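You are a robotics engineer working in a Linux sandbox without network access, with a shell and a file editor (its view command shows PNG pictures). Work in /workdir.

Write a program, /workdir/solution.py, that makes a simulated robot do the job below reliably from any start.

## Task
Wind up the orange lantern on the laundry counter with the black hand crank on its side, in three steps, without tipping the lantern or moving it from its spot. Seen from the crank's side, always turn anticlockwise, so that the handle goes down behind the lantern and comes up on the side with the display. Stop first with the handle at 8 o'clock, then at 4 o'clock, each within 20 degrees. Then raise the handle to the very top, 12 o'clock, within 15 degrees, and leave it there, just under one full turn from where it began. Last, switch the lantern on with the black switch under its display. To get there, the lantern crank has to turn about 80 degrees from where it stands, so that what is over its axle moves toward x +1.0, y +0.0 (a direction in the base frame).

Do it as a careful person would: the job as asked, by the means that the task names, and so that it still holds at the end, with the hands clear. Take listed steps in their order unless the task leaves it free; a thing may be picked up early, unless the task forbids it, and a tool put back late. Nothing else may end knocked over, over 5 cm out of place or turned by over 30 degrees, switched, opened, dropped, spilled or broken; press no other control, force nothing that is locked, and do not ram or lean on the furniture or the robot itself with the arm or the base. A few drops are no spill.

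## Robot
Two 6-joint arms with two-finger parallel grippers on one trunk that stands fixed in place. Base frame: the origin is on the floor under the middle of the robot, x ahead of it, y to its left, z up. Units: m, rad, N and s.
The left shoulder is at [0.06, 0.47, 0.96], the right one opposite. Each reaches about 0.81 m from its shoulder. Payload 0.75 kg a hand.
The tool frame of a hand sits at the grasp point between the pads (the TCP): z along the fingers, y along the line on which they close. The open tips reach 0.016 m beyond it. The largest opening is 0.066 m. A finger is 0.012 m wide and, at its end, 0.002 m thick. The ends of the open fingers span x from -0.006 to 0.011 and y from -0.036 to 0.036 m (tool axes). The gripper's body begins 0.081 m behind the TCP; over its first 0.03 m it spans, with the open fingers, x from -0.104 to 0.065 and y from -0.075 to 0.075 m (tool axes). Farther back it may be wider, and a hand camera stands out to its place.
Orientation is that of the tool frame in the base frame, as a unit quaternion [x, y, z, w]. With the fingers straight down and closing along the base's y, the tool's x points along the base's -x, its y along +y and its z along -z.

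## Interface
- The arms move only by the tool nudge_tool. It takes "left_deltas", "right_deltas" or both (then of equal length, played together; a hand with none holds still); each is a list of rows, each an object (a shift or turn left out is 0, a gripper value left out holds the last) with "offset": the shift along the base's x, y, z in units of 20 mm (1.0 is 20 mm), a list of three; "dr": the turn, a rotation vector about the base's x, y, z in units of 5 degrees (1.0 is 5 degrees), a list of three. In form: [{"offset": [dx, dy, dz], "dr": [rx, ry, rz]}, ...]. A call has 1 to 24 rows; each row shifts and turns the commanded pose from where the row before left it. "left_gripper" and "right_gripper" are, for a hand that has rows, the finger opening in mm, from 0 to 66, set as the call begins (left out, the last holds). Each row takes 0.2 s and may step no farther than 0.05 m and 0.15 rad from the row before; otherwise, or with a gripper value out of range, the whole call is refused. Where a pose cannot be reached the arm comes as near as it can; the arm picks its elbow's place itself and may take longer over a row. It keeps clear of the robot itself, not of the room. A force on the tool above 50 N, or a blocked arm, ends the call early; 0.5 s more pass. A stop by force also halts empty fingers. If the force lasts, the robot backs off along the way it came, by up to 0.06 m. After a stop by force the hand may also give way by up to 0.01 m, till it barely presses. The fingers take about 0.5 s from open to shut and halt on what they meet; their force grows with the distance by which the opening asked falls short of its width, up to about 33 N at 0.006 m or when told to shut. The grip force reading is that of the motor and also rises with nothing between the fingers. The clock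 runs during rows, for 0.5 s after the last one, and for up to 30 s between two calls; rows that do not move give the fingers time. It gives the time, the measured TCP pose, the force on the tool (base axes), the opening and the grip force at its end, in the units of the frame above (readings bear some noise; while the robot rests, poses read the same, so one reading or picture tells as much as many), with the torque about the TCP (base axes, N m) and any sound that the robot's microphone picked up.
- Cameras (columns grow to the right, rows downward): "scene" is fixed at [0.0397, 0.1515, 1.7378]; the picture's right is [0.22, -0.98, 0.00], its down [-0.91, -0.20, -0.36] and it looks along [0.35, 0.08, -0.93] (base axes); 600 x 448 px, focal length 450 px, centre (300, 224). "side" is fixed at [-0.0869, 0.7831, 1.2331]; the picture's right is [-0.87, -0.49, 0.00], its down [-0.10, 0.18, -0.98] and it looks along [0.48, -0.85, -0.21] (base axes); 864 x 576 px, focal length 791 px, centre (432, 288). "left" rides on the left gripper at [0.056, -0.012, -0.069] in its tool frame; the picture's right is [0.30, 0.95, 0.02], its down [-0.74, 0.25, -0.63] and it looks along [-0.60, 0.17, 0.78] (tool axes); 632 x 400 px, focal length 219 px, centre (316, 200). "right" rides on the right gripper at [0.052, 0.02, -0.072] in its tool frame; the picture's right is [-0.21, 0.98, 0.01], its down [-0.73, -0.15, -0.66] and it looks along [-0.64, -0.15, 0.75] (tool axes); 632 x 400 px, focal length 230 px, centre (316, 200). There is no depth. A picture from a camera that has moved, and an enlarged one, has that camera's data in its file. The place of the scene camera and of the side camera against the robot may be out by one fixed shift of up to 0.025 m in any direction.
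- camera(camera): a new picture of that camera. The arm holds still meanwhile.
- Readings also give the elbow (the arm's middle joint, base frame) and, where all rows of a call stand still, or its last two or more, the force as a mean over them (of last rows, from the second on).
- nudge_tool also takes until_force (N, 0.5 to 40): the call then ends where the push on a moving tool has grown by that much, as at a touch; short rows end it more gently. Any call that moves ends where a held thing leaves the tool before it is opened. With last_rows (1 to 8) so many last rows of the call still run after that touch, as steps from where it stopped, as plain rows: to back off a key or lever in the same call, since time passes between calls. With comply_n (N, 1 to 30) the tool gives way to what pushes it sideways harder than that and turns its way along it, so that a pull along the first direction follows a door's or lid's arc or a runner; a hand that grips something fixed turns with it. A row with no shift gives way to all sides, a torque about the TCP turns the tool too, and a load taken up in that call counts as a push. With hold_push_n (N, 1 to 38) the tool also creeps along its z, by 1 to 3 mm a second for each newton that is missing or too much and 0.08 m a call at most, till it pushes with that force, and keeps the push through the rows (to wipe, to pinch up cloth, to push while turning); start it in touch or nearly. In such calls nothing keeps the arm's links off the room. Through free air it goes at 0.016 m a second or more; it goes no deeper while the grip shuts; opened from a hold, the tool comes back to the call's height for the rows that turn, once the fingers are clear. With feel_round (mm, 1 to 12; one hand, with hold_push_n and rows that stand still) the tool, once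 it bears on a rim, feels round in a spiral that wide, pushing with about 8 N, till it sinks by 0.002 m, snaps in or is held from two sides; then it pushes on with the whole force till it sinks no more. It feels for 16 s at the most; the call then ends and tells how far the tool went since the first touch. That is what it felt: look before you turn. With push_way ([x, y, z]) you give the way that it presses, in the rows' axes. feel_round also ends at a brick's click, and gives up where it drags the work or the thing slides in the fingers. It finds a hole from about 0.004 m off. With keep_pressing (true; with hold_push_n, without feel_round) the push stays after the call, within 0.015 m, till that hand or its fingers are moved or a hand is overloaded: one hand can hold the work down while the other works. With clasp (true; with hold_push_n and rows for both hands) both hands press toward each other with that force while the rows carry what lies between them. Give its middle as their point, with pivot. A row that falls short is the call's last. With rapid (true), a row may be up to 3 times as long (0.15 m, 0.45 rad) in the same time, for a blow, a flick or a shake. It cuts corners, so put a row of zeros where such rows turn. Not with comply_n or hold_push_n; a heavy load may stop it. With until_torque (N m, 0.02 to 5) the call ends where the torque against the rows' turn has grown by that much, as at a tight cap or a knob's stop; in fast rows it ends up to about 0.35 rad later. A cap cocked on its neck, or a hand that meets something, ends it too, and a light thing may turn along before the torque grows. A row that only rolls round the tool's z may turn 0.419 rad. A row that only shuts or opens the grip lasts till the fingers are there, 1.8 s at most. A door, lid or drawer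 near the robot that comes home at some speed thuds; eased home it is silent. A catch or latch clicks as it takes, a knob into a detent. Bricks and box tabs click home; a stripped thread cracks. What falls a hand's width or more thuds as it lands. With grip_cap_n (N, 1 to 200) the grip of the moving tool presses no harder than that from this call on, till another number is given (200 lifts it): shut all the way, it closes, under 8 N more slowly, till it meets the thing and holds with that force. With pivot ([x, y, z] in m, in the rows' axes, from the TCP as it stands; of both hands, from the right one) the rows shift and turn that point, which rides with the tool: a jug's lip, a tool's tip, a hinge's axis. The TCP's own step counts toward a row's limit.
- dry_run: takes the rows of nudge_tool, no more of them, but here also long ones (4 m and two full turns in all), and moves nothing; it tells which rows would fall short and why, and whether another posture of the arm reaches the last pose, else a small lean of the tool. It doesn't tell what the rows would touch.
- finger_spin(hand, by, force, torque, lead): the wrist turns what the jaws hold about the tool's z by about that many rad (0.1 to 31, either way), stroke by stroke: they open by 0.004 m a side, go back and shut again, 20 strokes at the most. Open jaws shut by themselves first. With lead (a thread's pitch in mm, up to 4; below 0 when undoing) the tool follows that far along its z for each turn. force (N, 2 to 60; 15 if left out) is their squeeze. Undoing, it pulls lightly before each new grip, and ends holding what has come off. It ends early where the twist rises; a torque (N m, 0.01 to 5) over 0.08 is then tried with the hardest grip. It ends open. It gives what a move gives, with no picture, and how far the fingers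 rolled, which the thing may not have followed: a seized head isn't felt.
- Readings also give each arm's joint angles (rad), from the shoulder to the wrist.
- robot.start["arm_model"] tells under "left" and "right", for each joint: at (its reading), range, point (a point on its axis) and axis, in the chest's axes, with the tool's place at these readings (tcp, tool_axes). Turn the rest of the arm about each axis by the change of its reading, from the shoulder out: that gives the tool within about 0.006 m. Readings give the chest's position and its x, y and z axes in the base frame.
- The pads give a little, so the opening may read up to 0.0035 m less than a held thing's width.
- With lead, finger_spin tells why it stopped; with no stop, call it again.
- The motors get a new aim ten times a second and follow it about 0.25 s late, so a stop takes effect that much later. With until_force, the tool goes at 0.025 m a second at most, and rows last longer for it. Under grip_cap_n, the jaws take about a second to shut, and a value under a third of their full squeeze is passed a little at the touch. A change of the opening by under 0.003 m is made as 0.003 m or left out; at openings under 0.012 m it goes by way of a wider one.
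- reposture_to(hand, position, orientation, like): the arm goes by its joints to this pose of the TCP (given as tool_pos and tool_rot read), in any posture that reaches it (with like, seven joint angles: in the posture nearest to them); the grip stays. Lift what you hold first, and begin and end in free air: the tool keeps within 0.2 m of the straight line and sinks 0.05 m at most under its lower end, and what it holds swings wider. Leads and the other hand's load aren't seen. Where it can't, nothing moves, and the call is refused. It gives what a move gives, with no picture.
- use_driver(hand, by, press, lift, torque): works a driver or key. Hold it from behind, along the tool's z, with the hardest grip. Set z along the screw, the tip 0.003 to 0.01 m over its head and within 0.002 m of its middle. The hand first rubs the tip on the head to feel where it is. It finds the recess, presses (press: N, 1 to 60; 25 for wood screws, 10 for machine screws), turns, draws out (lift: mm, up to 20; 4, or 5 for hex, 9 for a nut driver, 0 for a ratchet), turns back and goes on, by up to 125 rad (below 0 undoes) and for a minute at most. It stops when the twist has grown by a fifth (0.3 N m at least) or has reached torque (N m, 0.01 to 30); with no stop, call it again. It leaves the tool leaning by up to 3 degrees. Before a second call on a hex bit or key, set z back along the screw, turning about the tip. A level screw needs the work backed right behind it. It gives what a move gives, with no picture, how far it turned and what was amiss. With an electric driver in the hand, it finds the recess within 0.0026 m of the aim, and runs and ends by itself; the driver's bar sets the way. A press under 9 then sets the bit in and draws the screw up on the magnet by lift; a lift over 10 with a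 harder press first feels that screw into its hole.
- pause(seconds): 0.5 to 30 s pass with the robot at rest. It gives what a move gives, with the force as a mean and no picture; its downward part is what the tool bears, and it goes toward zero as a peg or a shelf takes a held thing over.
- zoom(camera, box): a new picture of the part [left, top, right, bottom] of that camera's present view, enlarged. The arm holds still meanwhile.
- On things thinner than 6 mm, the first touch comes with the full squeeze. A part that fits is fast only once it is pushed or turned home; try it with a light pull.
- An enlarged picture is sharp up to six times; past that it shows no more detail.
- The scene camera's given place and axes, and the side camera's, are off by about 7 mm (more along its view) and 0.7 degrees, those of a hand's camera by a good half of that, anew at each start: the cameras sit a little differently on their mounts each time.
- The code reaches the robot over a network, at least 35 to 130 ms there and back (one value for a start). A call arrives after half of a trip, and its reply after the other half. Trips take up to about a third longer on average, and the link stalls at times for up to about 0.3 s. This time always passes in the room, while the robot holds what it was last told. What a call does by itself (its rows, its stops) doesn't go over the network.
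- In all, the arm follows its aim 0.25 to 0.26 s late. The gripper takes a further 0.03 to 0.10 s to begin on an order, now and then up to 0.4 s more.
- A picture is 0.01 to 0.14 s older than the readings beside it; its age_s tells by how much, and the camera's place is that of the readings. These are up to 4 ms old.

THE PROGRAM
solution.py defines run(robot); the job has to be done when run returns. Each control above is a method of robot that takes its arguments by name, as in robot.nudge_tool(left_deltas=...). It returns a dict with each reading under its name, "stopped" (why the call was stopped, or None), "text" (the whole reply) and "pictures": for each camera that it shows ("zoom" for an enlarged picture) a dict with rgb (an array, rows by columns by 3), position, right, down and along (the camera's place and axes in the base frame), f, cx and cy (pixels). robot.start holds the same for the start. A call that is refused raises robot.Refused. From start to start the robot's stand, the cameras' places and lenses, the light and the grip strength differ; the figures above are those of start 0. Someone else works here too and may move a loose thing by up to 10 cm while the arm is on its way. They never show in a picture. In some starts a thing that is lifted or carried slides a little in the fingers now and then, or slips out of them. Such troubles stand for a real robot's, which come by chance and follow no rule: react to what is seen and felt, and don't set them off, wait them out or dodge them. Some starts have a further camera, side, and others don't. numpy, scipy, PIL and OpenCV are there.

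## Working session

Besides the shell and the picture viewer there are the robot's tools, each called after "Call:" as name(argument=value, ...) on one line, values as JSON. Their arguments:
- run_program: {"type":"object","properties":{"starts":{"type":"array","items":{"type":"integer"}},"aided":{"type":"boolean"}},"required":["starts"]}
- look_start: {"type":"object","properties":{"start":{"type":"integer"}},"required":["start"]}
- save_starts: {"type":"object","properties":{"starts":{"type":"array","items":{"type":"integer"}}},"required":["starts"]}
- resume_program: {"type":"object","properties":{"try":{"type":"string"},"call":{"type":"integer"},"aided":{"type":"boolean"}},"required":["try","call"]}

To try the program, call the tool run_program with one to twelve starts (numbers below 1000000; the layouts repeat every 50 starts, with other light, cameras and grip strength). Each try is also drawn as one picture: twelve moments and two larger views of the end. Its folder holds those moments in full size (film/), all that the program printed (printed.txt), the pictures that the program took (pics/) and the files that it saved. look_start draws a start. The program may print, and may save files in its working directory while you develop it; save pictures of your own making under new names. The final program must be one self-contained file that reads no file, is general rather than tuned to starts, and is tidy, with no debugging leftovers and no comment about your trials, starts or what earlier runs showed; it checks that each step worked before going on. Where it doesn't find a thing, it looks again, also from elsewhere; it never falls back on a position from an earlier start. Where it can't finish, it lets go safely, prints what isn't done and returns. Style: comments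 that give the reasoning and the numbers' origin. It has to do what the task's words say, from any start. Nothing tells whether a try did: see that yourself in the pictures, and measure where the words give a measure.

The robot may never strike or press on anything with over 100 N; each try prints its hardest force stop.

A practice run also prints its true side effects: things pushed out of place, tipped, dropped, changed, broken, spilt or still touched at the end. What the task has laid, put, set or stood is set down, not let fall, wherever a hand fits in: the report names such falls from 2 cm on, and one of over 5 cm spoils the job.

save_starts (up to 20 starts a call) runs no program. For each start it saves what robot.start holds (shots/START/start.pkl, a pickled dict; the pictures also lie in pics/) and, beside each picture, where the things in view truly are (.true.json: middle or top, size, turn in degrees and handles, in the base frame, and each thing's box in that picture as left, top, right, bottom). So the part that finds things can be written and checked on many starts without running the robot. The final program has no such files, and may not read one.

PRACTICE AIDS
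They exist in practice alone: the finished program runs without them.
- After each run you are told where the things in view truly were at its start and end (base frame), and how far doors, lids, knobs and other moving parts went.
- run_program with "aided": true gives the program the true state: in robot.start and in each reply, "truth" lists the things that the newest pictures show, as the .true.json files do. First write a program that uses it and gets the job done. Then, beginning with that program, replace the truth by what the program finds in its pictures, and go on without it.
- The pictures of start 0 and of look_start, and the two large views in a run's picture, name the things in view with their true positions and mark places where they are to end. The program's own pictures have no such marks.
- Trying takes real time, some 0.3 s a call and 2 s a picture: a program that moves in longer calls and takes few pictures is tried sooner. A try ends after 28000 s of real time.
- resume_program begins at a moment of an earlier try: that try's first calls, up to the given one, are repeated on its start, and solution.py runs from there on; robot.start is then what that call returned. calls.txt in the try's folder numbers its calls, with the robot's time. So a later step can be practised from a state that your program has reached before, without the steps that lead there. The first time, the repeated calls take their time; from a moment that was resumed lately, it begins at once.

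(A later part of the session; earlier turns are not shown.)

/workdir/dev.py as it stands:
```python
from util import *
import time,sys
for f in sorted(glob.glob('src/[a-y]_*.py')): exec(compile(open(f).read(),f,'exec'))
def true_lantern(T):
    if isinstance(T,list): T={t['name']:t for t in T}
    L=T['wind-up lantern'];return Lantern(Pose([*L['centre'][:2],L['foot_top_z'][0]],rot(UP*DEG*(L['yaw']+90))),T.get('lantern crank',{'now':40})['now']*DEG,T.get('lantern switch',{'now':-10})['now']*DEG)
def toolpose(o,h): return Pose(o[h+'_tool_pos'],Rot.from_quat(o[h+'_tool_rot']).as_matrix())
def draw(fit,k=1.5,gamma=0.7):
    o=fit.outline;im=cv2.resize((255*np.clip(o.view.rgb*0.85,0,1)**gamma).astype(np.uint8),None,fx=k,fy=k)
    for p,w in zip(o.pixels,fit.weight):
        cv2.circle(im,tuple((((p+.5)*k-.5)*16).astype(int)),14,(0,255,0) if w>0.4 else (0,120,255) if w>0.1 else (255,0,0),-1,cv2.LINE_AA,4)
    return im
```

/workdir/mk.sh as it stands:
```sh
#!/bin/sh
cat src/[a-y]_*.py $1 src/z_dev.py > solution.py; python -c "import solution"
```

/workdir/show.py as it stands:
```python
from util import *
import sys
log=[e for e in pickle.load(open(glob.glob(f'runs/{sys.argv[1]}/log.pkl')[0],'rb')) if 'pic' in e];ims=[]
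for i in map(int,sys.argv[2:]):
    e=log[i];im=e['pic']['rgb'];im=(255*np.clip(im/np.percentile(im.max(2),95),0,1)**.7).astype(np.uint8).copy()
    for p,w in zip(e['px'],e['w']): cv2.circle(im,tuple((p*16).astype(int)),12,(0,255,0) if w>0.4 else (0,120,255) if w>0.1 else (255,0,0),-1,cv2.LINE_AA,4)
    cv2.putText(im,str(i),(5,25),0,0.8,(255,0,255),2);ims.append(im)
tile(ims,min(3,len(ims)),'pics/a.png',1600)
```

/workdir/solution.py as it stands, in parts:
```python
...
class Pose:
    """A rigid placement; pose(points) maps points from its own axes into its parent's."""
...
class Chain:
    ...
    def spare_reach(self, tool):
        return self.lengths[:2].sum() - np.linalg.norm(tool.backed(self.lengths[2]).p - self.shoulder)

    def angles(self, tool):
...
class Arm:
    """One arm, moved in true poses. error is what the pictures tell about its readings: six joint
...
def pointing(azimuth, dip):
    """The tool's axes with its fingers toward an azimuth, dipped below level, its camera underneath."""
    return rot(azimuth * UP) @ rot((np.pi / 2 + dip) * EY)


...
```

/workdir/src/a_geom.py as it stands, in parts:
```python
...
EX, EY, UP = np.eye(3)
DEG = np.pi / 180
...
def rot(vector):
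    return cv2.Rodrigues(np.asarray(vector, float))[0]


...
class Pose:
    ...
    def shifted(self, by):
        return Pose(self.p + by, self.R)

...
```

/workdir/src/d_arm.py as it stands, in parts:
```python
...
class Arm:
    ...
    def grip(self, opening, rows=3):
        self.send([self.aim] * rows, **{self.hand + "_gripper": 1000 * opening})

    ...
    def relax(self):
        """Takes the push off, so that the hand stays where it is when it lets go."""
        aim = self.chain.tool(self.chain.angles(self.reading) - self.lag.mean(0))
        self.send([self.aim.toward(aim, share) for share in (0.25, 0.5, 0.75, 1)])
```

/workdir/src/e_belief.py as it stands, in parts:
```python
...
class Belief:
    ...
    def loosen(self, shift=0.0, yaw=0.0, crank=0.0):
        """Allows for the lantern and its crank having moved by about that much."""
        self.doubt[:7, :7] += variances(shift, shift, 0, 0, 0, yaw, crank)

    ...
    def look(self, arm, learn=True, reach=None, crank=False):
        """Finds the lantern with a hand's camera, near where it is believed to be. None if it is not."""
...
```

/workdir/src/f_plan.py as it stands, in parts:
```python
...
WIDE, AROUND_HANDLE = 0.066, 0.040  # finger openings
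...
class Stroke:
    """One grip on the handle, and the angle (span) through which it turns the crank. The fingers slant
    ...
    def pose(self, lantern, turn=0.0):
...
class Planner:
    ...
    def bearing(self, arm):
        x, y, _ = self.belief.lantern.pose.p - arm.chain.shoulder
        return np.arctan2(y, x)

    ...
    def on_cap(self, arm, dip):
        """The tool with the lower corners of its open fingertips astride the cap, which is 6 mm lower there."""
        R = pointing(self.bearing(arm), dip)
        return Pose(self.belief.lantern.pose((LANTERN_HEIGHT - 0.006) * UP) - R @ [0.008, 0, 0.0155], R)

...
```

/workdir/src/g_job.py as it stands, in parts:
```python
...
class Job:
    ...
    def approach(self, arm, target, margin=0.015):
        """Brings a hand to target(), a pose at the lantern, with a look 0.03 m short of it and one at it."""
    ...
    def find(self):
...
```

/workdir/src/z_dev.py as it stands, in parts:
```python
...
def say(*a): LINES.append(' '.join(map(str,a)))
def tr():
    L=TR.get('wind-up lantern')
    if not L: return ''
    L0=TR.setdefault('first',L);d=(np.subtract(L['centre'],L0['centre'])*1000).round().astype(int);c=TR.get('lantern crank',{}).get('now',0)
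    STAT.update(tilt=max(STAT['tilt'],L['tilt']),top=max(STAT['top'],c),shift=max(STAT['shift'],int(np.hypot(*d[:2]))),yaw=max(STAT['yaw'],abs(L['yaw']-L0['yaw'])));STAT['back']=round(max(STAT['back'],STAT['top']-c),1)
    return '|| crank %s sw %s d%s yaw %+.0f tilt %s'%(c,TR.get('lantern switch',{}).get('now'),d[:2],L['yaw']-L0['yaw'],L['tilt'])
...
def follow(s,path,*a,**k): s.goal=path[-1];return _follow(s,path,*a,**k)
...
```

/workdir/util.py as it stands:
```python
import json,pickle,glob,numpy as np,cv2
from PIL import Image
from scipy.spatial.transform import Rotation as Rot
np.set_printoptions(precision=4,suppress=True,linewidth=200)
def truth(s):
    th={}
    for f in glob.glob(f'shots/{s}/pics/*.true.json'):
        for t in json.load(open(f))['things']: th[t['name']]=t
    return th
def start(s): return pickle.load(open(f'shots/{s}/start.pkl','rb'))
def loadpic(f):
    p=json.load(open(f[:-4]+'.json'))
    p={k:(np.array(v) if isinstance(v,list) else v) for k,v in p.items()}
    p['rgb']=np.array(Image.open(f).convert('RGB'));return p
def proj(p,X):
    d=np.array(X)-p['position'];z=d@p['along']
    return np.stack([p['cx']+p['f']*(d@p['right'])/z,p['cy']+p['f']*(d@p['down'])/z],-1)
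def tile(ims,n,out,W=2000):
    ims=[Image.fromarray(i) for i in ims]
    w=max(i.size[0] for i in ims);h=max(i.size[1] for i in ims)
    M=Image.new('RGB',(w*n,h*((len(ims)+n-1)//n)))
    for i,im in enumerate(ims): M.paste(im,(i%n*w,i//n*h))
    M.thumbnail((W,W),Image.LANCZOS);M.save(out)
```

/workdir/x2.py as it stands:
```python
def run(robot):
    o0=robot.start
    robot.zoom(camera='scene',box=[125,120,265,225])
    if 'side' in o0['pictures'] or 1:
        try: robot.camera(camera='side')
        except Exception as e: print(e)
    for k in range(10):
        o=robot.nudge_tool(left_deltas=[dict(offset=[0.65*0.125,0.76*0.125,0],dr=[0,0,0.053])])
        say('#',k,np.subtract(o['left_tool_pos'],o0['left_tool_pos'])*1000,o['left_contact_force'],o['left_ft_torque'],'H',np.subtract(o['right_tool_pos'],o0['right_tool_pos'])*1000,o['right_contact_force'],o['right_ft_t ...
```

```bash
cd /workdir && grep '^#' runs/025_*/trace.txt | cut -c1-220; cp runs/025*/pics/*zoom.png pics/a.png
```

```text
# 0 [0. 0. 0.] [-16.0, 4.9, -0.5] [0.06, -0.48, 0.39] H [0. 0. 0.] [3.7, 1.5, 31.6] [0.52, -0.54, 0.01] [0.874, 1.096] || crank 324.3 sw -10.0 d[0 0] yaw +0 tilt 0
# 1 [0.1 0.1 0. ] [-16.1, 4.5, 0.9] [-0.13, -0.34, 0.33] H [0. 0. 0.] [2.7, 2.1, 31.4] [0.49, -0.54, 0.01] [0.874, 1.096] || crank 324.3 sw -10.0 d[0 0] yaw +0 tilt 0
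# 2 [0.2 0.2 0. ] [-15.0, 3.5, -0.3] [-0.05, -0.19, 0.07] H [-0.1  0.   0. ] [3.3, 1.5, 31.5] [0.5, -0.52, 0.03] [0.874, 1.096] || crank 324.3 sw -10.0 d[0 1] yaw +0 tilt 0
# 3 [ 2.6  3.9 -0.1] [-15.8, 4.3, 0.0] [-0.03, -0.24, 0.05] H [-0.5 -0.1 -0.7] [2.2, -0.2, 31.1] [0.61, -0.58, 0.04] [0.874, 1.096] || crank 324.3 sw -10.0 d[2 4] yaw +0 tilt 0
# 4 [ 2.6  3.9 -0.1] [-11.6, 1.6, 1.3] [-0.07, -0.17, -0.07] H [-0.5 -0.1 -0.7] [1.3, -0.6, 31.4] [0.35, -0.42, 0.03] [0.874, 1.096] || crank 324.3 sw -10.0 d[2 4] yaw +0 tilt 0
# 5 [ 2.7  4.  -0.1] [-14.9, 1.6, -0.9] [0.01, -0.32, 0.02] H [-0.6  0.  -0.7] [0.8, 0.3, 31.1] [0.38, -0.38, 0.02] [0.874, 1.096] || crank 324.4 sw -10.0 d[2 4] yaw +0 tilt 0
# 6 [ 9.2 11.6  0. ] [-6.6, 2.5, 1.7] [0.18, 0.06, -0.19] H [-0.7 -1.  -3.4] [-0.1, -2.3, 28.2] [0.26, -0.35, -0.23] [0.874, 1.096] || crank 324.4 sw -10.0 d[ 9 12] yaw +1 tilt 0
# 7 [ 9.3 11.5  0.1] [-14.8, 4.6, 0.0] [0.14, -0.33, 0.19] H [-0.7 -1.1 -3.4] [0.3, -2.3, 28.6] [0.13, -0.25, -0.26] [0.874, 1.096] || crank 324.4 sw -10.0 d[ 9 12] yaw +1 tilt 0
# 8 [ 9.3 11.5  0. ] [-18.4, 4.3, 0.4] [-0.1, -0.26, 0.07] H [-0.7 -1.1 -3.5] [0.8, -1.5, 28.8] [0.08, -0.33, -0.25] [0.874, 1.096] || crank 324.4 sw -10.0 d[ 9 12] yaw +1 tilt 0
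# 9 [ 9.3 11.5  0. ] [-19.2, 2.7, 0.0] [-0.07, -0.32, 0.25] H [-0.7 -1.1 -3.5] [0.3, -1.6, 29.6] [0.05, -0.26, -0.31] [0.874, 1.096] || crank 324.4 sw -10.0 d[ 9 13] yaw +1 tilt 0
```

View /workdir/pics/a.png

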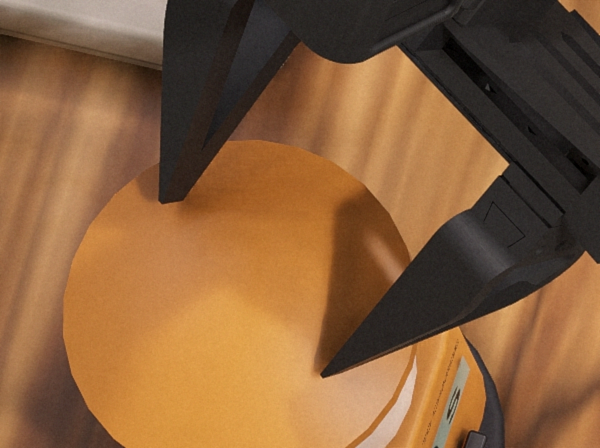

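```bash
cd /workdir && cat > x1.py <<'P'

def run(robot):
    job=Job(robot);job.find()
    w=job.worker;w.grip(AROUND_HANDLE);h=job.holder
    st=Stroke(35*DEG,10*DEG)
    soft=rot((job.plan.bearing(w)+np.pi/2)*UP)@EX
    out=rot(job.plan.bearing(h)*UP)@EX
    for op,dip,off in ((66,30,0),(66,30,-6),(66,30,7),(66,19,8),(30,30,0),(48,24,3)):
        h.grip(op/1000)
        sp=lambda: job.plan.on_cap(h,dip*DEG).shifted(off/1000*out+{66:0,48:0.004,30:0.006}[op]*UP)
        job.approach(h, lambda: sp().shifted(0.015 * UP), 0.025)
        seat=sp()
        h.follow([seat.shifted(0.008 * UP)], 0.03)
        for force in (5, 15, 22, 27, 29):
            h.follow([seat.shifted(0.01 * UP), seat], 0.03, [np.r_[-force * UP, 0, 0, 0]] * 2)
        say('# HOLD',op,dip,off,h.reply['right_contact_force'],(h.pose().p-seat.p)*1000,h.opening,tr())
        job.approach(w,lambda:st.pose(job.lantern));w.grip(0,4)
        for sign in (1,-1):
            c0=np.array(TR['wind-up lantern']['centre']);p0=w.pose();hist=[]
            for f in np.arange(2,21,2):
                w.follow([p0,p0],0.03,[np.r_[sign*f*soft,0,0,0]]*2)
                o=w.reply;hist.append(round(float((w.pose().p-p0.p)@soft*1000),1))
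                if np.linalg.norm(TR['wind-up lantern']['centre']-c0)>0.003: break
            say('#   f',sign*f,hist,'H',o['right_contact_force'],(np.array(o['right_tool_pos'])-h.reading.p)*1000,tr())
            w.relax()
        w.grip(AROUND_HANDLE)
        h.follow([seat, seat], 0.03, [np.zeros(6)] * 2)
        h.follow([seat.shifted(0.02*UP)],0.03)
        job.belief.loosen(0.006,3*DEG,5*DEG);job.look(w);job.look(h)
P
./mk.sh x1.py
```

```text
(no output)
```

Call:
run_program(starts=[1], aided=true)

```text
start 1: the program ran to its end; ended at 288 s after 241 calls; force stops 0; side effects: the hand isn't clear of lantern crank; picture: runs/026_start1/film.png
truly, at the start (base frame, m): lantern crank middle [0.506, 0.106, 0.98], turned to 40.0 degrees (shut 0.0, open 360.0); lantern switch middle [0.43, 0.051, 0.919], turned to -10.0 degrees (shut -10.0, open 10.0); wind-up lantern middle [0.48, 0.047, 0.985], turned -94.0 degrees; canvas shoe middle [0.411, -0.297, 0.911], turned -8.0 degrees; hand towel middle [0.571, 0.517, 0.936], its own corners [[0.398, 0.509, 0.818], [0.72, 0.492, 0.807], [0.733, 0.507, 0.839], [0.42, 0.553, 0.819]], 12% lying open; tea towel middle [0.699, 0.421, 1.188], its own corners [[0.555, 0.431, 1.085], [0.826, 0.394, 1.094], [0.838, 0.422, 1.087], [0.567, 0.449, 1.096]], 12% lying open
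truly, at the end (base frame, m): lantern crank middle [0.483, 0.092, 0.98], turned to 39.7 degrees (shut 0.0, open 360.0); lantern switch middle [0.411, 0.031, 0.919], turned to -10.0 degrees (shut -10.0, open 10.0); wind-up lantern middle [0.461, 0.031, 0.985], turned -90.0 degrees; succulent middle [0.871, 0.037, 0.929], turned 15.0 degrees; canvas shoe middle [0.411, -0.297, 0.911], turned -8.0 degrees; shoe dryer middle [0.685, -0.248, 0.944], turned -95.0 degrees; hand towel middle [0.571, 0.517, 0.936], its own corners [[0.398, 0.509, 0.818], [0.72, 0.492, 0.807], [0.733, 0.507, 0.839], [0.42, 0.553, 0.819]], 12% lying open; tea towel middle [0.699, 0.421, 1.188], its own corners [[0.555, 0.431, 1.085], [0.826, 0.394, 1.094], [0.838, 0.422, 1.087], [0.567, 0.449, 1.096]], 12% lying open
truly, parts that move: lantern crank turns from 0 (shut) to 360 (open) degrees: 40 at the start, 39.7 to 40.1 on the way, 39.7 at the end; lantern switch turns from -10 (shut) to 10 (open) degrees: -10 at the start, -10 to -10 on the way, -10 at the end
{'tilt': 0, 'back': 0.4, 'top': 40.1, 'shift': 24, 'yaw': 4.0, 't': 286.6} || crank 39.7 sw -10.0 d[-19 -16] yaw +4 tilt 0
```

```bash
cd /workdir && grep '^#\|^NOTE' runs/026_start1/trace.txt | cut -c1-200
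```

```text
# HOLD 66 30 0 [15.3, 15.9, 41.4] [ 2.2  1.9 -0.2] 0.0659 || crank 40.0 sw -10.0 d[0 0] yaw -1 tilt 0
#   f 20 [-0.1, -0.2, -0.3, -0.3, -0.4, -0.4, -0.5, -0.6, -0.7, -0.7] H [16.5, 18.9, 40.7] [ 0.4 -0.3 -0.1] || crank 40.1 sw -10.0 d[0 0] yaw -1 tilt 0
#   f -20 [-0.0, 0.2, 0.2, 0.3, 0.3, 0.4, 0.5, 0.7, 0.7, 0.7] H [11.4, 12.6, 42.5] [ 0.3 -0.4 -0.1] || crank 40.0 sw -10.0 d[0 0] yaw -1 tilt 0
# HOLD 66 30 -6 [3.0, 0.9, 25.2] [-2.  -2.6 -0.4] 0.0659 || crank 39.9 sw -10.0 d[-2 -1] yaw -1 tilt 0
#   f 8 [-0.3, -0.4, -0.4, 10.4] H [0.4, -0.7, 23.8] [-0.3 -1.1 -2.2] || crank 39.9 sw -10.0 d[5 7] yaw +1 tilt 0
#   f -18 [0.0, 0.1, 0.4, 0.4, 0.5, 0.6, 0.3, -0.0, -7.0] H [-1.1, -3.1, 28.1] [-0.9 -0.6 -0.9] || crank 39.8 sw -10.0 d[1 3] yaw +2 tilt 0
# HOLD 66 30 7 [0.1, -1.5, 24.1] [-0.6 -2.  -0.1] 0.0659 || crank 39.8 sw -10.0 d[1 2] yaw +2 tilt 0
#   f 20 [-0.1, -0.2, -0.3, -0.4, -0.8, -0.9, -1.0, -0.9, -1.0, -0.9] H [-1.8, -2.3, 20.0] [-1.   0.3  0.2] || crank 39.9 sw -10.0 d[0 3] yaw +2 tilt 0
#   f -16 [0.0, 0.0, 0.1, 0.1, 0.1, 0.2, -2.2, -5.8] H [-1.2, -2.0, 20.6] [-2.1 -0.1  0.2] || crank 39.9 sw -10.0 d[-4 -2] yaw +3 tilt 0
# HOLD 66 19 8 [-4.2, -5.0, 28.0] [-0.7  0.3 -0.4] 0.0659 || crank 39.9 sw -10.0 d[-11 -11] yaw +3 tilt 0
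#   f 20 [-0.2, -0.3, -0.4, -0.5, -0.3, -0.4, -0.5, -0.5, -0.7, -0.8] H [-2.2, -1.1, 28.9] [-0.6  0.4  0. ] || crank 39.9 sw -10.0 d[-12 -10] yaw +4 tilt 0
#   f -20 [0.2, 0.2, 0.4, 0.5, 0.5, 0.5, 0.6, 0.7, 0.7, 0.6] H [-7.0, -8.0, 30.1] [-0.6  0.3 -0.1] || crank 39.8 sw -10.0 d[-12 -10] yaw +4 tilt 0
# HOLD 30 30 0 [11.3, 13.8, 40.8] [ 3.5 -1.1 -0.1] 0.0301 || crank 39.8 sw -10.0 d[-12 -10] yaw +4 tilt 0
#   f 14 [0.0, -0.1, -0.0, 0.0, -0.0, -0.1, 3.8] H [7.9, 9.6, 39.9] [-0.4 -0.2 -0.1] || crank 39.8 sw -10.0 d[-9 -7] yaw +4 tilt 0
#   f -14 [-0.0, 0.0, 0.0, 0.0, 0.1, 0.1, -12.2] H [7.0, 7.4, 35.6] [-0.5 -0.1  0. ] || crank 39.8 sw -10.0 d[-19 -15] yaw +3 tilt 0
# HOLD 48 24 3 [5.4, 9.4, 36.7] [-0.5  1.3 -0.2] 0.0486 || crank 39.8 sw -10.0 d[-19 -16] yaw +4 tilt 0
#   f 20 [-0.2, -0.2, -0.2, -0.4, -0.5, -0.5, -0.7, -0.7, -1.0, -1.0] H [8.3, 11.5, 36.3] [-0.3  0.2  0. ] || crank 39.9 sw -10.0 d[-19 -15] yaw +4 tilt 0
#   f -20 [-0.1, -0.1, 0.1, 0.0, 0.0, 0.1, 0.2, 0.3, 0.2, 0.2] H [2.1, 5.4, 38.2] [-0.4  0.2  0. ] || crank 39.7 sw -10.0 d[-19 -15] yaw +4 tilt 0
```

```bash
cd /workdir && grep -B22 '^# HOLD 66 19' runs/026_start1/trace.txt | cut -c1-170
```

```text
138.2 l 1  err [-0.1  0.2 -0.3] [0.  0.  0.1] F [23 -2  0] w 0.0163 || crank 39.9 sw -10.0 d[0 3] yaw +2 tilt 0
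139.1 l 1  err [-0.1  0.3 -0.3] [-0.  -0.1  0.2] F [17  0  1] w 0.0163 || crank 39.9 sw -10.0 d[0 3] yaw +2 tilt 0
139.9 l 1  err [-0.2  0.3 -0.3] [-0.  -0.1  0.2] F [23 -1  0] w 0.0163 || crank 39.9 sw -10.0 d[0 3] yaw +2 tilt 0
140.8 l 1  err [-0.1  0.4 -0.3] [-0.  -0.1  0.2] F [17  3 -1] w 0.0163 || crank 39.9 sw -10.0 d[0 3] yaw +2 tilt 0
141.7 l 1  err [-2.  -1.1 -0.3] [-0.   0.4 -0.1] F [ 8  7 -4] w 0.0163 || crank 39.9 sw -10.0 d[-2  1] yaw +3 tilt 0
142.5 l 1  err [-4.5 -3.7 -0.5] [-0.   0.7 -0.3] F [21  2  0] w 0.0163 || crank 39.9 sw -10.0 d[-4 -2] yaw +3 tilt 0
#   f -16 [0.0, 0.0, 0.1, 0.1, 0.1, 0.2, -2.2, -5.8] H [-1.2, -2.0, 20.6] [-2.1 -0.1  0.2] || crank 39.9 sw -10.0 d[-4 -2] yaw +3 tilt 0
143.9 l 4  err [-12.6 -13.7  -0. ] [-0.2  0.9 -1.4] F [-6 -4  0] w 0.0163 || crank 39.9 sw -10.0 d[-12 -11] yaw +3 tilt 0
145.4 l 3 {'left_gripper': 40.0} err [-7.2 -7.  -0.1] [-0.1  0.8 -0.6] F [-5  0 -2] w 0.0403 || crank 39.9 sw -10.0 d[-12 -11] yaw +3 tilt 0
149.1 r 15  err [-3.3 -1.2  1.5] [ 0.  -0.1  0.4] F [ 0  1 -3] w 0.0659 || crank 39.9 sw -10.0 d[-12 -11] yaw +3 tilt 0
150.3 r 3  err [-1.3 -0.7  2.3] [0.1 0.  0.2] F [-15 -21 -10] w 0.0659 || crank 39.9 sw -10.0 d[-12 -11] yaw +3 tilt 0
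   pic 18 q0.65 n393 [-13.2 -13.1   0.2] [-0.  -0.1  1.   0.3] crank 39.9 sup 0.56 94 || crank 39.9 sw -10.0 d[-12 -11] yaw +3 tilt 0
   pic 19 q0.70 n197 [-0.9 -0.4 -0.2] [-0.1  0.3  0.3  0. ] crank 40.0 sup 0.00 0 || crank 39.9 sw -10.0 d[-12 -11] yaw +3 tilt 0
153.1 r 3 {'right_gripper': 66.0} err [-1.  -0.7  2.4] [ 0.2 -0.2 -0. ] F [-16 -21 -12] w 0.0659 || crank 39.9 sw -10.0 d[-12 -11] yaw +3 tilt 0
155.6 r 9  err [-0.7  0.  -0.3] [ 0.  -0.1  0.2] F [16 18  5] w 0.0659 || crank 39.9 sw -10.0 d[-12 -11] yaw +3 tilt 0
   pic 20 q0.79 n293 [ 0.5 -1.   0.4] [-0.1 -0.2 -0.   0. ] crank 40.0 sup 0.00 0 || crank 39.9 sw -10.0 d[-12 -11] yaw +3 tilt 0
157.5 r 3  err [-0.9  0.   1.1] [0.1 0.3 0.2] F [14 18  4] w 0.0659 || crank 39.9 sw -10.0 d[-12 -11] yaw +3 tilt 0
159.7 r 8  err [-0.2 -0.5  0.5] [-0.3 -0.4  0. ] F [ 1  3 11] w 0.0659 || crank 39.9 sw -10.0 d[-11 -10] yaw +3 tilt 0
161.4 r 5  err [-0.3 -0.   0.1] [-0.2 -0.6  0.2] F [ 2  2 21] w 0.0659 || crank 39.9 sw -10.0 d[-11 -10] yaw +3 tilt 0
163.0 r 4  err [-0.7  0.2 -0.2] [-0.2 -0.5  0.1] F [ 0  1 27] w 0.0659 || crank 39.9 sw -10.0 d[-11 -10] yaw +3 tilt 0
164.3 r 3  err [-0.6  0.1 -0.4] [-0.2 -0.5  0.1] F [-4 -8 27] w 0.0659 || crank 39.9 sw -10.0 d[-11 -11] yaw +3 tilt 0
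165.1 r 1  err [-0.7  0.3 -0.4] [-0.1 -0.4  0.4] F [-4 -5 28] w 0.0659 || crank 39.9 sw -10.0 d[-11 -11] yaw +3 tilt 0
# HOLD 66 19 8 [-4.2, -5.0, 28.0] [-0.7  0.3 -0.4] 0.0659 || crank 39.9 sw -10.0 d[-11 -11] yaw +3 tilt 0
```

```bash
cd /workdir && sed -i 's/for op,dip,off in .*/for op,dip,off in ((66,16,-3),(66,16,6),(66,16,14),(66,16,22),(66,22,-3),(66,22,5),(66,22,13),(48,18,-3),(48,18,6),(48,18,14)):/; s/np.arange(2,21,2)/np.arange(6,25,3)/' x1.py && ./mk.sh x1.py
```

```text
(no output)
```

Call:
run_program(starts=[1,3], aided=true)

```text
start 1: the program ran to its end; ended at 68 s after 49 calls; force stops 0; side effects: the hand isn't clear of lantern crank; picture: runs/027_start1/film.png
truly, at the start (base frame, m): lantern crank middle [0.506, 0.106, 0.98], turned to 40.0 degrees (shut 0.0, open 360.0); lantern switch middle [0.43, 0.051, 0.919], turned to -10.0 degrees (shut -10.0, open 10.0); wind-up lantern middle [0.48, 0.047, 0.985], turned -94.0 degrees; canvas shoe middle [0.411, -0.297, 0.911], turned -8.0 degrees; hand towel middle [0.571, 0.517, 0.936], its own corners [[0.398, 0.509, 0.818], [0.72, 0.492, 0.807], [0.733, 0.507, 0.839], [0.42, 0.553, 0.819]], 12% lying open; tea towel middle [0.699, 0.421, 1.188], its own corners [[0.555, 0.431, 1.085], [0.826, 0.394, 1.094], [0.838, 0.422, 1.087], [0.567, 0.449, 1.096]], 12% lying open
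truly, at the end (base frame, m): lantern crank middle [0.506, 0.106, 0.98], turned to 40.0 degrees (shut 0.0, open 360.0); lantern switch middle [0.43, 0.052, 0.919], turned to -10.0 degrees (shut -10.0, open 10.0); wind-up lantern middle [0.479, 0.048, 0.985], turned -95.0 degrees; succulent middle [0.871, 0.037, 0.929], turned 15.0 degrees; hand towel middle [0.571, 0.517, 0.936], its own corners [[0.398, 0.509, 0.818], [0.72, 0.492, 0.807], [0.733, 0.507, 0.839], [0.42, 0.553, 0.819]], 12% lying open; tea towel middle [0.699, 0.421, 1.188], its own corners [[0.555, 0.431, 1.085], [0.826, 0.394, 1.094], [0.838, 0.422, 1.087], [0.567, 0.449, 1.096]], 12% lying open; shoe dryer middle [0.685, -0.248, 0.944], turned -95.0 degrees; canvas shoe middle [0.411, -0.297, 0.911], turned -8.0 degrees
truly, parts that move: lantern crank turns from 0 (shut) to 360 (open) degrees: 40 at the start, 40 to 40.1 on the way, 40 at the end; lantern switch turns from -10 (shut) to 10 (open) degrees: -10 at the start, -10 to -10 on the way, -10 at the end
Traceback (most recent call last):
  File "solution.py", line 1075, in run
    try: _run(Spy(robot))
         ~~~~^^^^^^^^^^^^
  File "solution.py", line 1011, in run
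    job.approach(h, lambda: sp().shifted(0.015 * UP), 0.025)
    ~~~~~~~~~~~~^^^^^^^^^^^^^^^^^^^^^^^^^^^^^^^^^^^^^^^^^^^^
  File "solution.py", line 879, in approach
    self.look(arm)
    ~~~~~~~~~^^^^^
  File "solution.py", line 885, in look
    raise Trouble(f"the {arm.hand} camera doesn't find the lantern")
<run_path>.Trouble: the right camera doesn't find the lantern

{'tilt': 0, 'back': 0.1, 'top': 40.1, 'shift': 1, 'yaw': 1.0, 't': 68.0} || crank 40.0 sw -10.0 d[-1  1] yaw -1 tilt 0

start 3: the program ran to its end; ended at 445 s after 369 calls; force stops 0; side effects: the hand isn't clear of lantern crank; picture: runs/027_start3/film.png
truly, at the start (base frame, m): lantern crank middle [0.478, 0.138, 0.984], turned to 40.0 degrees (shut 0.0, open 360.0); lantern switch middle [0.406, 0.079, 0.923], turned to -10.0 degrees (shut -10.0, open 10.0); wind-up lantern middle [0.455, 0.078, 0.989], turned -91.0 degrees; canvas shoe middle [0.448, -0.257, 0.915], turned 0.0 degrees; hand towel middle [0.49, 0.571, 0.939], its own corners [[0.32, 0.538, 0.822], [0.641, 0.568, 0.811], [0.652, 0.584, 0.843], [0.336, 0.586, 0.823]], 12% lying open; tea towel middle [0.63, 0.495, 1.192], its own corners [[0.487, 0.484, 1.089], [0.76, 0.486, 1.098], [0.768, 0.516, 1.09], [0.496, 0.504, 1.1]], 12% lying open; shoe dryer button middle [0.552, -0.289, 0.898], slid to -0.0 (shut 0.0, open 0.003)
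truly, at the end (base frame, m): lantern crank middle [0.478, 0.137, 0.984], turned to 40.1 degrees (shut 0.0, open 360.0); lantern switch middle [0.405, 0.079, 0.923], turned to -10.0 degrees (shut -10.0, open 10.0); wind-up lantern middle [0.454, 0.077, 0.989], turned -92.0 degrees; succulent middle [0.855, 0.139, 0.927], turned 23.0 degrees; shoe dryer middle [0.713, -0.17, 0.948], turned -87.0 degrees; canvas shoe middle [0.448, -0.257, 0.915], turned 0.0 degrees; hand towel middle [0.49, 0.571, 0.939], its own corners [[0.32, 0.538, 0.822], [0.641, 0.568, 0.811], [0.652, 0.584, 0.843], [0.336, 0.586, 0.823]], 12% lying open; tea towel middle [0.63, 0.495, 1.192], its own corners [[0.487, 0.484, 1.089], [0.76, 0.486, 1.098], [0.768, 0.516, 1.09], [0.496, 0.504, 1.1]], 12% lying open; shoe dryer button middle [0.552, -0.289, 0.898], slid to -0.0 (shut 0.0, open 0.003)
truly, parts that move: lantern crank turns from 0 (shut) to 360 (open) degrees: 40 at the start, 39.9 to 40.3 on the way, 40.1 at the end; lantern switch turns from -10 (shut) to 10 (open) degrees: -10 at the start, -10 to -10 on the way, -10 at the end; shoe dryer button slides from 0 (shut) to 3 (open) mm: -0 at the start, -0 to -0 on the way, -0 at the end
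{'tilt': 0, 'back': 0.4, 'top': 40.3, 'shift': 2, 'yaw': 1.0, 't': 443.8} || crank 40.1 sw -10.0 d[-1 -1] yaw -1 tilt 0
```

```bash
cd /workdir && cat runs/027_start[13]/trace.txt | grep '^#\|^NOTE' | sed 's/|| crank.*sw -10.0//; s/ H \[.*\] \[.*\] d/ d/' | cut -c1-140
```

```text
# HOLD 66 16 -3 [0.5, 7.0, 34.3] [-0.2  1.2  0.2] 0.0659  d[0 0] yaw -1 tilt 0
#   f 24 [-0.3, -0.4, -0.6, -0.7, -0.8, -0.9, -1.0] H [3.4, 10.6, 33.4] [ 0.4 -0.2 -0.1]  d[0 0] yaw -1 tilt 0
#   f -24 [0.3, 0.3, 0.5, 0.9, 0.9, 1.0, 1.1] H [-2.8, 2.5, 36.5] [ 0.3 -0.2 -0.1]  d[0 0] yaw -1 tilt 0
# HOLD 66 16 -3 [-1.0, -1.3, 33.3] [ 1.  -1.3  0.5] 0.0659  d[0 0] yaw +0 tilt 0
#   f 24 [-0.0, -0.0, 0.1, 0.1, 0.3, 0.4, 0.6] H [2.4, 3.3, 31.5] [ 0.3 -0.3  0. ]  d[1 0] yaw +0 tilt 0
#   f -24 [0.0, 0.0, 0.0, 0.0, 0.1, 0.1, 0.1] H [-4.3, -5.5, 35.1] [ 0.4 -0.4 -0.1]  d[1 0] yaw +0 tilt 0
# HOLD 66 16 6 [3.6, 4.9, 35.9] [-0.7  1.   0.3] 0.0659  d[0 1] yaw +0 tilt 0
#   f 24 [0.1, 0.1, 0.1, 0.1, 0.1, 0.3, 0.5] H [6.8, 10.4, 34.7] [ 0.2 -0.2  0. ]  d[0 1] yaw +0 tilt 0
#   f -24 [0.0, 0.1, -0.0, 0.1, 0.1, 0.1, 0.1] H [0.6, 1.1, 37.2] [ 0.3 -0.2 -0.1]  d[0 1] yaw -1 tilt 0
# HOLD 66 16 14 [2.1, 1.6, 30.5] [ 0.4 -0.  -0.6] 0.0659  d[0 0] yaw -1 tilt 0
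#   f 24 [-0.0, 0.0, 0.0, -0.0, -0.0, 0.0, 0.1] H [4.5, 5.9, 29.6] [0. 0. 0.]  d[0 0] yaw -1 tilt 0
#   f -24 [0.1, 0.1, 0.0, 0.0, 0.0, 0.1, 0.0] H [-1.9, -3.3, 30.1] [-0.2  0.   0. ]  d[0 0] yaw -1 tilt 0
# HOLD 66 16 22 [-1.8, -3.0, 31.6] [ 0.9  0.4 -2.2] 0.0658  d[0 1] yaw -1 tilt 0
#   f 24 [-0.0, -0.0, 0.2, 0.3, 0.3, 0.3, 0.3] H [6.7, 7.6, 34.8] [ 0.9 -0.5  0. ]  d[1 0] yaw -1 tilt 0
#   f -24 [0.0, 0.0, 0.1, 0.0, 0.1, 0.0, 0.0] H [1.8, 0.6, 36.2] [ 0.8 -0.5  0. ]  d[1 0] yaw -1 tilt 0
# HOLD 66 22 -3 [6.5, 9.2, 37.0] [1.6 0.9 0.5] 0.066  d[0 1] yaw -1 tilt 0
#   f 24 [-0.1, -0.1, -0.1, -0.1, -0.1, -0.2, -0.1] H [11.8, 15.2, 36.7] [0.1 0.  0. ]  d[0 1] yaw -1 tilt 0
#   f -24 [0.0, 0.0, -0.1, -0.0, -0.0, -0.1, -0.1] H [1.6, 1.6, 35.3] [ 0.  -0.1  0.1]  d[0 1] yaw -1 tilt 0
# HOLD 66 22 5 [8.1, 9.4, 36.8] [1.  0.7 0.4] 0.0658  d[0 1] yaw -1 tilt 0
#   f 24 [-0.0, -0.1, -0.1, -0.1, -0.1, -0.1, -0.1] H [9.6, 12.2, 36.8] [-0.4  0.3  0. ]  d[0 1] yaw -1 tilt 0
#   f -24 [-0.0, -0.0, -0.0, -0.0, -0.0, 0.1, 0.1] H [4.5, 4.2, 38.3] [-0.5  0.3  0. ]  d[0 1] yaw -1 tilt 0
# HOLD 66 22 13 [3.7, 1.5, 35.4] [-0.3  2.2 -0.9] 0.0659  d[0 1] yaw +0 tilt 0
#   f 24 [0.0, 0.0, -0.1, -0.1, -0.1, -0.1, -0.1] H [6.7, 10.0, 34.2] [-0.1  0.1  0.1]  d[0 1] yaw +0 tilt 0
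#   f -24 [0.0, 0.1, -0.1, -0.0, -0.0, -0.0, -0.0] H [1.0, 0.0, 36.8] [-0.1  0.1  0.1]  d[0 1] yaw +0 tilt 0
# HOLD 48 18 -3 [-2.3, -6.5, 31.8] [ 0.8 -0.9  0.8] 0.0491  d[-1  0] yaw -1 tilt 0
#   f 24 [-0.0, -0.0, -0.0, -0.0, -0.0, -0.0, 0.0] H [0.6, -1.4, 31.0] [-0.2  0.2  0. ]  d[-1  0] yaw -1 tilt 0
#   f -24 [0.1, 0.1, 0.1, 0.1, 0.1, 0.1, 0.1] H [-6.0, -10.5, 32.0] [-0.2  0.2  0. ]  d[-1  0] yaw -1 tilt 0
# HOLD 48 18 6 [5.9, 6.8, 33.5] [0.6 0.8 0.5] 0.0478  d[-1  1] yaw +0 tilt 0
#   f 24 [-0.1, -0.1, -0.0, -0.1, -0.0, -0.0, 0.0] H [8.4, 10.3, 33.6] [-0.1  0.1  0. ]  d[-2  1] yaw +0 tilt 0
#   f -24 [0.0, 0.0, 0.0, -0.1, 0.0, 0.0, 0.0] H [2.9, 2.4, 35.6] [-0.2  0.1  0. ]  d[-2  1] yaw +0 tilt 0
# HOLD 48 18 14 [4.5, 4.4, 33.7] [-0.1  0.8 -1.1] 0.048  d[-1  0] yaw +0 tilt 0
#   f 24 [0.0, 0.0, -0.1, -0.1, 0.1, 0.3, 0.4] H [6.3, 9.8, 33.4] [ 0.6 -0.4  0. ]  d[-1  0] yaw -1 tilt 0
#   f -24 [0.1, 0.2, 0.2, 0.2, 0.2, 0.2, 0.1] H [1.2, 0.1, 35.6] [ 0.8 -0.4  0.1]  d[-1  0] yaw -1 tilt 0
```

```bash
cd /workdir && cat p1.py; cat pp.sh; cat v6.py | head -40; python - <<'P'
import sys;sys.argv=['x']
import pickle,json,glob,numpy as np
import solution as S
from solution import *
for s in range(30):
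    st=pickle.load(open(f'shots/{s}/start.pkl','rb'))
    T=json.load(open(glob.glob(f'shots/{s}/pics/*scene*.true.json')[0]))['things']
    L=[t for t in T if t['name']=='wind-up lantern'][0]
    class F: start=st
    a=Arm(F,'right');c=np.array(L['centre'])+[0,0,0.105];d=c-a.chain.shoulder;b=np.arctan2(d[1],d[0])
    R=pointing(b,18*DEG);p=Pose(c-R@[0.01,0,0.008],R)
    print(s,L['centre'][:2],L['yaw'],np.round(a.chain.angles(p),2).tolist(),round(a.chain.spare_reach(p),3))
P
```

```text
from v6 import *
_r=Planner.route
def route(s,arm,goal,m):
    t=time.time();p=_r(s,arm,goal,m);q=np.array([arm.chain.angles(x) for x in [arm.pose()]+p]);j=abs(np.diff(q,axis=0)).max();k=min(s.elbow_room(arm,x) for x in p)
    if j>.4 or time.time()-t>8 or k<.005: out.append('<j%.1f %.0fs k%.0f>'%(j,time.time()-t,k*1000))
    return p
Planner.route=route
def setup(s):
    r=Fake(s);A={h:Arm(r,h) for h in('left','right')};B=Belief(r,A);B.survey('scene');c=counter_corner(View(r.start['pictures']['scene']),B.lantern.pose.p);T=true_lantern(truth(s));c=c.shifted(T.pose.p-B.lantern.pose.p);B.lantern=T;return r,A,B,Planner(B,c)
if __name__=='__main__':
  for s in (map(int,sys.argv[1:]) if sys.argv[1:] else range(30)):
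    r,A,B,P=setup(s);t=time.time();out=[s,int(truth(s)['wind-up lantern']['yaw'])];L=A['left']
    try:
        for h in A:
            V=P.viewpoints(A[h]);c=P.elbow_room(A[h],A[h].pose());p=P.route(A[h],V[0],0.03);A[h].reading=V[0]
            if h=='left': out.append('k%.0f v%d'%(c*1000,len(V)))
        d=P.holding_dip(A['right']);g=P.on_cap(A['right'],d);P.route(A['right'],g.shifted(0.02*UP).backed(0.03),0.02);A['right'].reading=g;r.start['left_opening']=0.04
        for goal in STOPS:
            while B.lantern.crank<goal-.01:
                k=P.stroke(L,goal);n=len(P.route(L,k.pose(B.lantern),0.015))
                L.reading=k.pose(B.lantern,k.span);B.lantern.crank+=k.span;out.append('%.0f/%.0f:%.0fe%.0f'%(k.slant/DEG,k.roll/DEG,k.span/DEG,k.ease*1000)+('' if n<30 else '*%d'%n))
            out.append('|')
        a=P.press(L);g=press_pose(B.lantern,*a,0.04);out.append('sw %.0f %.0f e%.0f'%(a[0]/DEG,a[1]/DEG,1000*P.ease(L,[g,press_pose(B.lantern,*a,0.02)],0)));out.append(len(P.route(L,g,0.015)))
    except (Trouble,IndexError) as e: out.append(e)
    print(*out,'%.0fs'%(time.time()-t),flush=True)
python p1.py $(seq 0 14) > /tmp/a.txt & python p1.py $(seq 15 29) > /tmp/b.txt; wait; cat /tmp/a.txt /tmp/b.txt | sort -k2,2n
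from dev import *
class Fake:
    def __init__(s,n): s.start=start(n)
    def camera(s,camera): return s.start
    def zoom(s,camera,box):
        p=dict(s.start['pictures'][camera]);k=p['rgb'].shape[1]/(box[2]-box[0])
        p['rgb']=cv2.resize(p['rgb'][box[1]:box[3],box[0]:box[2]],None,fx=k,fy=k,interpolation=cv2.INTER_CUBIC);p['f']*=k;p['cx']=(p['cx']-box[0])*k;p['cy']=(p['cy']-box[1])*k
        return {'pictures':{'zoom':p}}
if __name__=='__main__':
  import dev
  m0=dev.match;last=[]
  def m(*a,**k): r=m0(*a,**k);last.append(r);return r
  dev.match=m
  for s in range(30):
    r=Fake(s);t=time.time();B=Belief(r,{h:Arm(r,h) for h in('left','right')});last.clear();f=B.survey('scene');L=true_lantern(truth(s))
    d=lambda f:'%s %.0f q%.2f s%.0f'%(((f.thing.pose.p-L.pose.p)*1000).round(),rotvec(f.thing.pose.R@L.pose.R.T)[2]/DEG,f.quality,f.score)
    print(s,d(last[0][0]),'|',d(last[1][0]),'%.0f %.1fs'%(last[1][0].thing.crank/DEG,time.time()-t),len(last))
0 [0.441, 0.152] -89.0 [1.02, 0.88, 0.63, 0.0, 0.38, -0.0] 0.03
1 [0.48, 0.047] -94.0 [0.89, 0.61, 1.12, 0.0, 0.16, 0.0] 0.092
2 [0.447, 0.104] -37.0 [0.98, 0.71, 0.95, -0.0, 0.22, 0.0] 0.068
3 [0.455, 0.078] -91.0 [0.95, 0.64, 1.05, 0.0, 0.19, 0.0] 0.082
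4 [0.459, 0.062] -41.0 [0.93, 0.61, 1.13, 0.0, 0.15, -0.0] 0.093
5 [0.396, 0.046] -96.0 [0.99, 0.43, 1.34, 0.0, 0.11, -0.0] 0.132
6 [0.464, 0.08] -126.0 [0.94, 0.67, 1.01, -0.0, 0.2, 0.0] 0.076
7 [0.483, 0.072] -36.0 [0.91, 0.69, 0.94, -0.0, 0.26, 0.0] 0.066
8 [0.394, 0.04] -45.0 [0.99, 0.41, 1.39, -0.0, 0.08, 0.0] 0.14
9 [0.504, -0.01] -89.0 [0.8, 0.52, 1.26, -0.0, 0.11, 0.0] 0.116
10 [0.443, -0.011] -51.0 [0.88, 0.37, 1.44, 0.0, 0.07, -0.0] 0.15
11 [0.41, 0.09] -93.0 [1.01, 0.59, 1.13, 0.0, 0.17, -0.0] 0.094
12 [0.437, 0.099] -139.0 [0.99, 0.67, 1.01, -0.0, 0.2, 0.0] 0.076
13 [0.485, -0.095] -141.0 [0.72, 0.28, 1.58, 0.0, 0.03, -0.0] 0.179
14 [0.43, 0.092] -87.0 [0.99, 0.63, 1.08, 0.0, 0.17, -0.0] 0.086
15 [0.391, 0.115] -95.0 [1.06, 0.63, 1.06, 0.0, 0.2, 0.0] 0.083
16 [0.416, 0.092] -86.0 [1.01, 0.6, 1.1, -0.0, 0.19, 0.0] 0.089
17 [0.395, 0.117] -137.0 [1.05, 0.64, 1.04, 0.0, 0.2, 0.0] 0.081
18 [0.45, 0.058] -40.0 [0.93, 0.57, 1.14, 0.0, 0.17, -0.0] 0.096
19 [0.442, 0.026] -97.0 [0.91, 0.46, 1.29, 0.0, 0.13, -0.0] 0.123
20 [0.435, 0.079] -147.0 [0.97, 0.61, 1.12, 0.0, 0.15, -0.0] 0.093
21 [0.479, 0.056] -93.0 [0.9, 0.63, 1.09, 0.0, 0.16, 0.0] 0.088
22 [0.482, 0.008] -46.0 [0.85, 0.5, 1.24, 0.0, 0.15, -0.0] 0.112
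23 [0.44, 0.149] -83.0 [1.02, 0.86, 0.7, -0.0, 0.32, -0.0] 0.037
24 [0.417, 0.155] -91.0 [1.05, 0.83, 0.75, -0.0, 0.3, 0.0] 0.043
25 [0.47, 0.11] -35.0 [0.96, 0.78, 0.79, -0.0, 0.31, -0.0] 0.047
26 [0.442, 0.08] -138.0 [0.96, 0.62, 1.1, 0.0, 0.16, -0.0] 0.09
27 [0.424, 0.024] -142.0 [0.94, 0.42, 1.35, 0.0, 0.11, -0.0] 0.133
28 [0.452, 0.076] -125.0 [0.95, 0.63, 1.06, 0.0, 0.2, 0.0] 0.083
29 [0.454, 0.053] -92.0 [0.93, 0.56, 1.16, -0.0, 0.16, 0.0] 0.098
```

```bash
cd /workdir && grep -A1 ' r [0-9]' runs/027_start1/trace.txt | grep pic | cut -c1-100;  grep -A1 ' r [0-9]' runs/027_start3/trace.txt | grep pic | cut -c1-75; python show.py 027_start1 6 7 13 2>&1 | tail -1;  python show.py 027_start1 6 7 12
```

```text
   pic 2 q0.69 n87 [39.1 45.5 -1.3] [0. 0. 6. 0.] crank 39.5 sup 0.00 0 || crank 40.0 sw -10.0 d[0 0
   pic 6 q0.71 n250 [-4.1  1.7  0.4] [ 0.5  0.5 -0.3  0. ] crank 40.0 sup 0.00 0 || crank 40.0 sw -1
   pic 7 q0.80 n287 [-0.9  1.5 -0.6] [-0.1  0.  -0.2 -0. ] crank 40.0 sup 0.00 0 || crank 40.0 sw -1
   pic 10 q0.64 n435 [-0.6  0.6  0.2] [-0.1 -0.  -0.1 -0.1] crank 39.8 sup 0.56 105 || crank 40.0 sw
   pic 12 q0.22 n298 [ 0.7 -1.2 -2.3] [-0.4 -0.1 -0.1 -0. ] crank 39.8 sup 0.00 0 || crank 40.0 sw -
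   pic 2 q0.77 n62 [ 7.6 96.4  5.3] [-0.  -0.   0.3 -0. ] crank 40.9 sup 0.
   pic 6 q0.76 n199 [-0.9  0.   0.8] [-0.2 -0.1  0.2  0. ] crank 40.1 sup 0
   pic 7 q0.78 n218 [ 0.2 -0.  -0.1] [-0.1 -0.2 -0.2 -0. ] crank 40.1 sup 0
   pic 10 q0.62 n458 [-1.2  1.1 -0.3] [ 0.  -0.  -0.5  0.1] crank 39.9 sup 
   pic 12 q0.70 n163 [-1.  -0.9  0. ] [-0.3  0.3  0.2  0. ] crank 39.9 sup 
   pic 14 q0.63 n456 [-0.  -0.5  0.2] [-0.  -0.  -0.9 -0.1] crank 39.8 sup 
   pic 16 q0.76 n174 [ 0.  -0.1  0. ] [ 0.  -0.   0.1  0. ] crank 39.8 sup 
   pic 18 q0.63 n453 [-0.2 -0.  -0.1] [ 0.  -0.  -0.1  0.1] crank 39.9 sup 
   pic 20 q0.75 n169 [0.7 0.3 0.2] [ 0.  -0.2  0.3  0. ] crank 39.9 sup 0.0
   pic 22 q0.63 n447 [-0.8  0.1  0.3] [ 0.1 -0.   0.4  0.5] crank 40.4 sup 
   pic 24 q0.71 n147 [0.3 0.2 0.3] [ 0.2 -0.1  0.   0. ] crank 40.4 sup 0.0
   pic 26 q0.63 n456 [-0.3 -0.   0.3] [ 0.   0.  -0.  -0.1] crank 40.2 sup 
   pic 28 q0.71 n157 [0.2 0.3 0.3] [-0. -0. -0. -0.] crank 40.2 sup 0.00 0 
   pic 30 q0.63 n453 [-1.1  0.4  0. ] [ 0.  -0.   0.  -0.1] crank 40.2 sup 
   pic 32 q0.72 n163 [ 0.5  0.2 -0.1] [ 0.1 -0.1  0.2  0. ] crank 40.2 sup 
   pic 34 q0.63 n457 [-0.9 -1.4  0.1] [ 0.  -0.  -0.5 -0. ] crank 40.0 sup 
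   pic 36 q0.72 n155 [-1.  -1.  -0.2] [-0.5  0.3  0.1  0. ] crank 40.0 sup 
   pic 38 q0.63 n453 [-1.1  0.6  0.2] [-0.  -0.1 -0.2 -0.2] crank 39.8 sup 
   pic 40 q0.71 n156 [-1.  -0.9 -0. ] [-0.5  0.3  0.1  0. ] crank 39.8 sup 
   pic 42 q0.64 n457 [-0.3 -0.7  0.1] [-0.  -0.1 -0.4 -0. ] crank 39.8 sup 
   pic 44 q0.70 n161 [ 0.4  0.3 -0. ] [-0.  -0.2  0.1  0. ] crank 39.8 sup 
   pic 46 q0.65 n455 [ 0.3 -1.1  0.1] [-0.  -0.  -0.7  0.2] crank 40.0 sup 
IndexError: list index out of range
```

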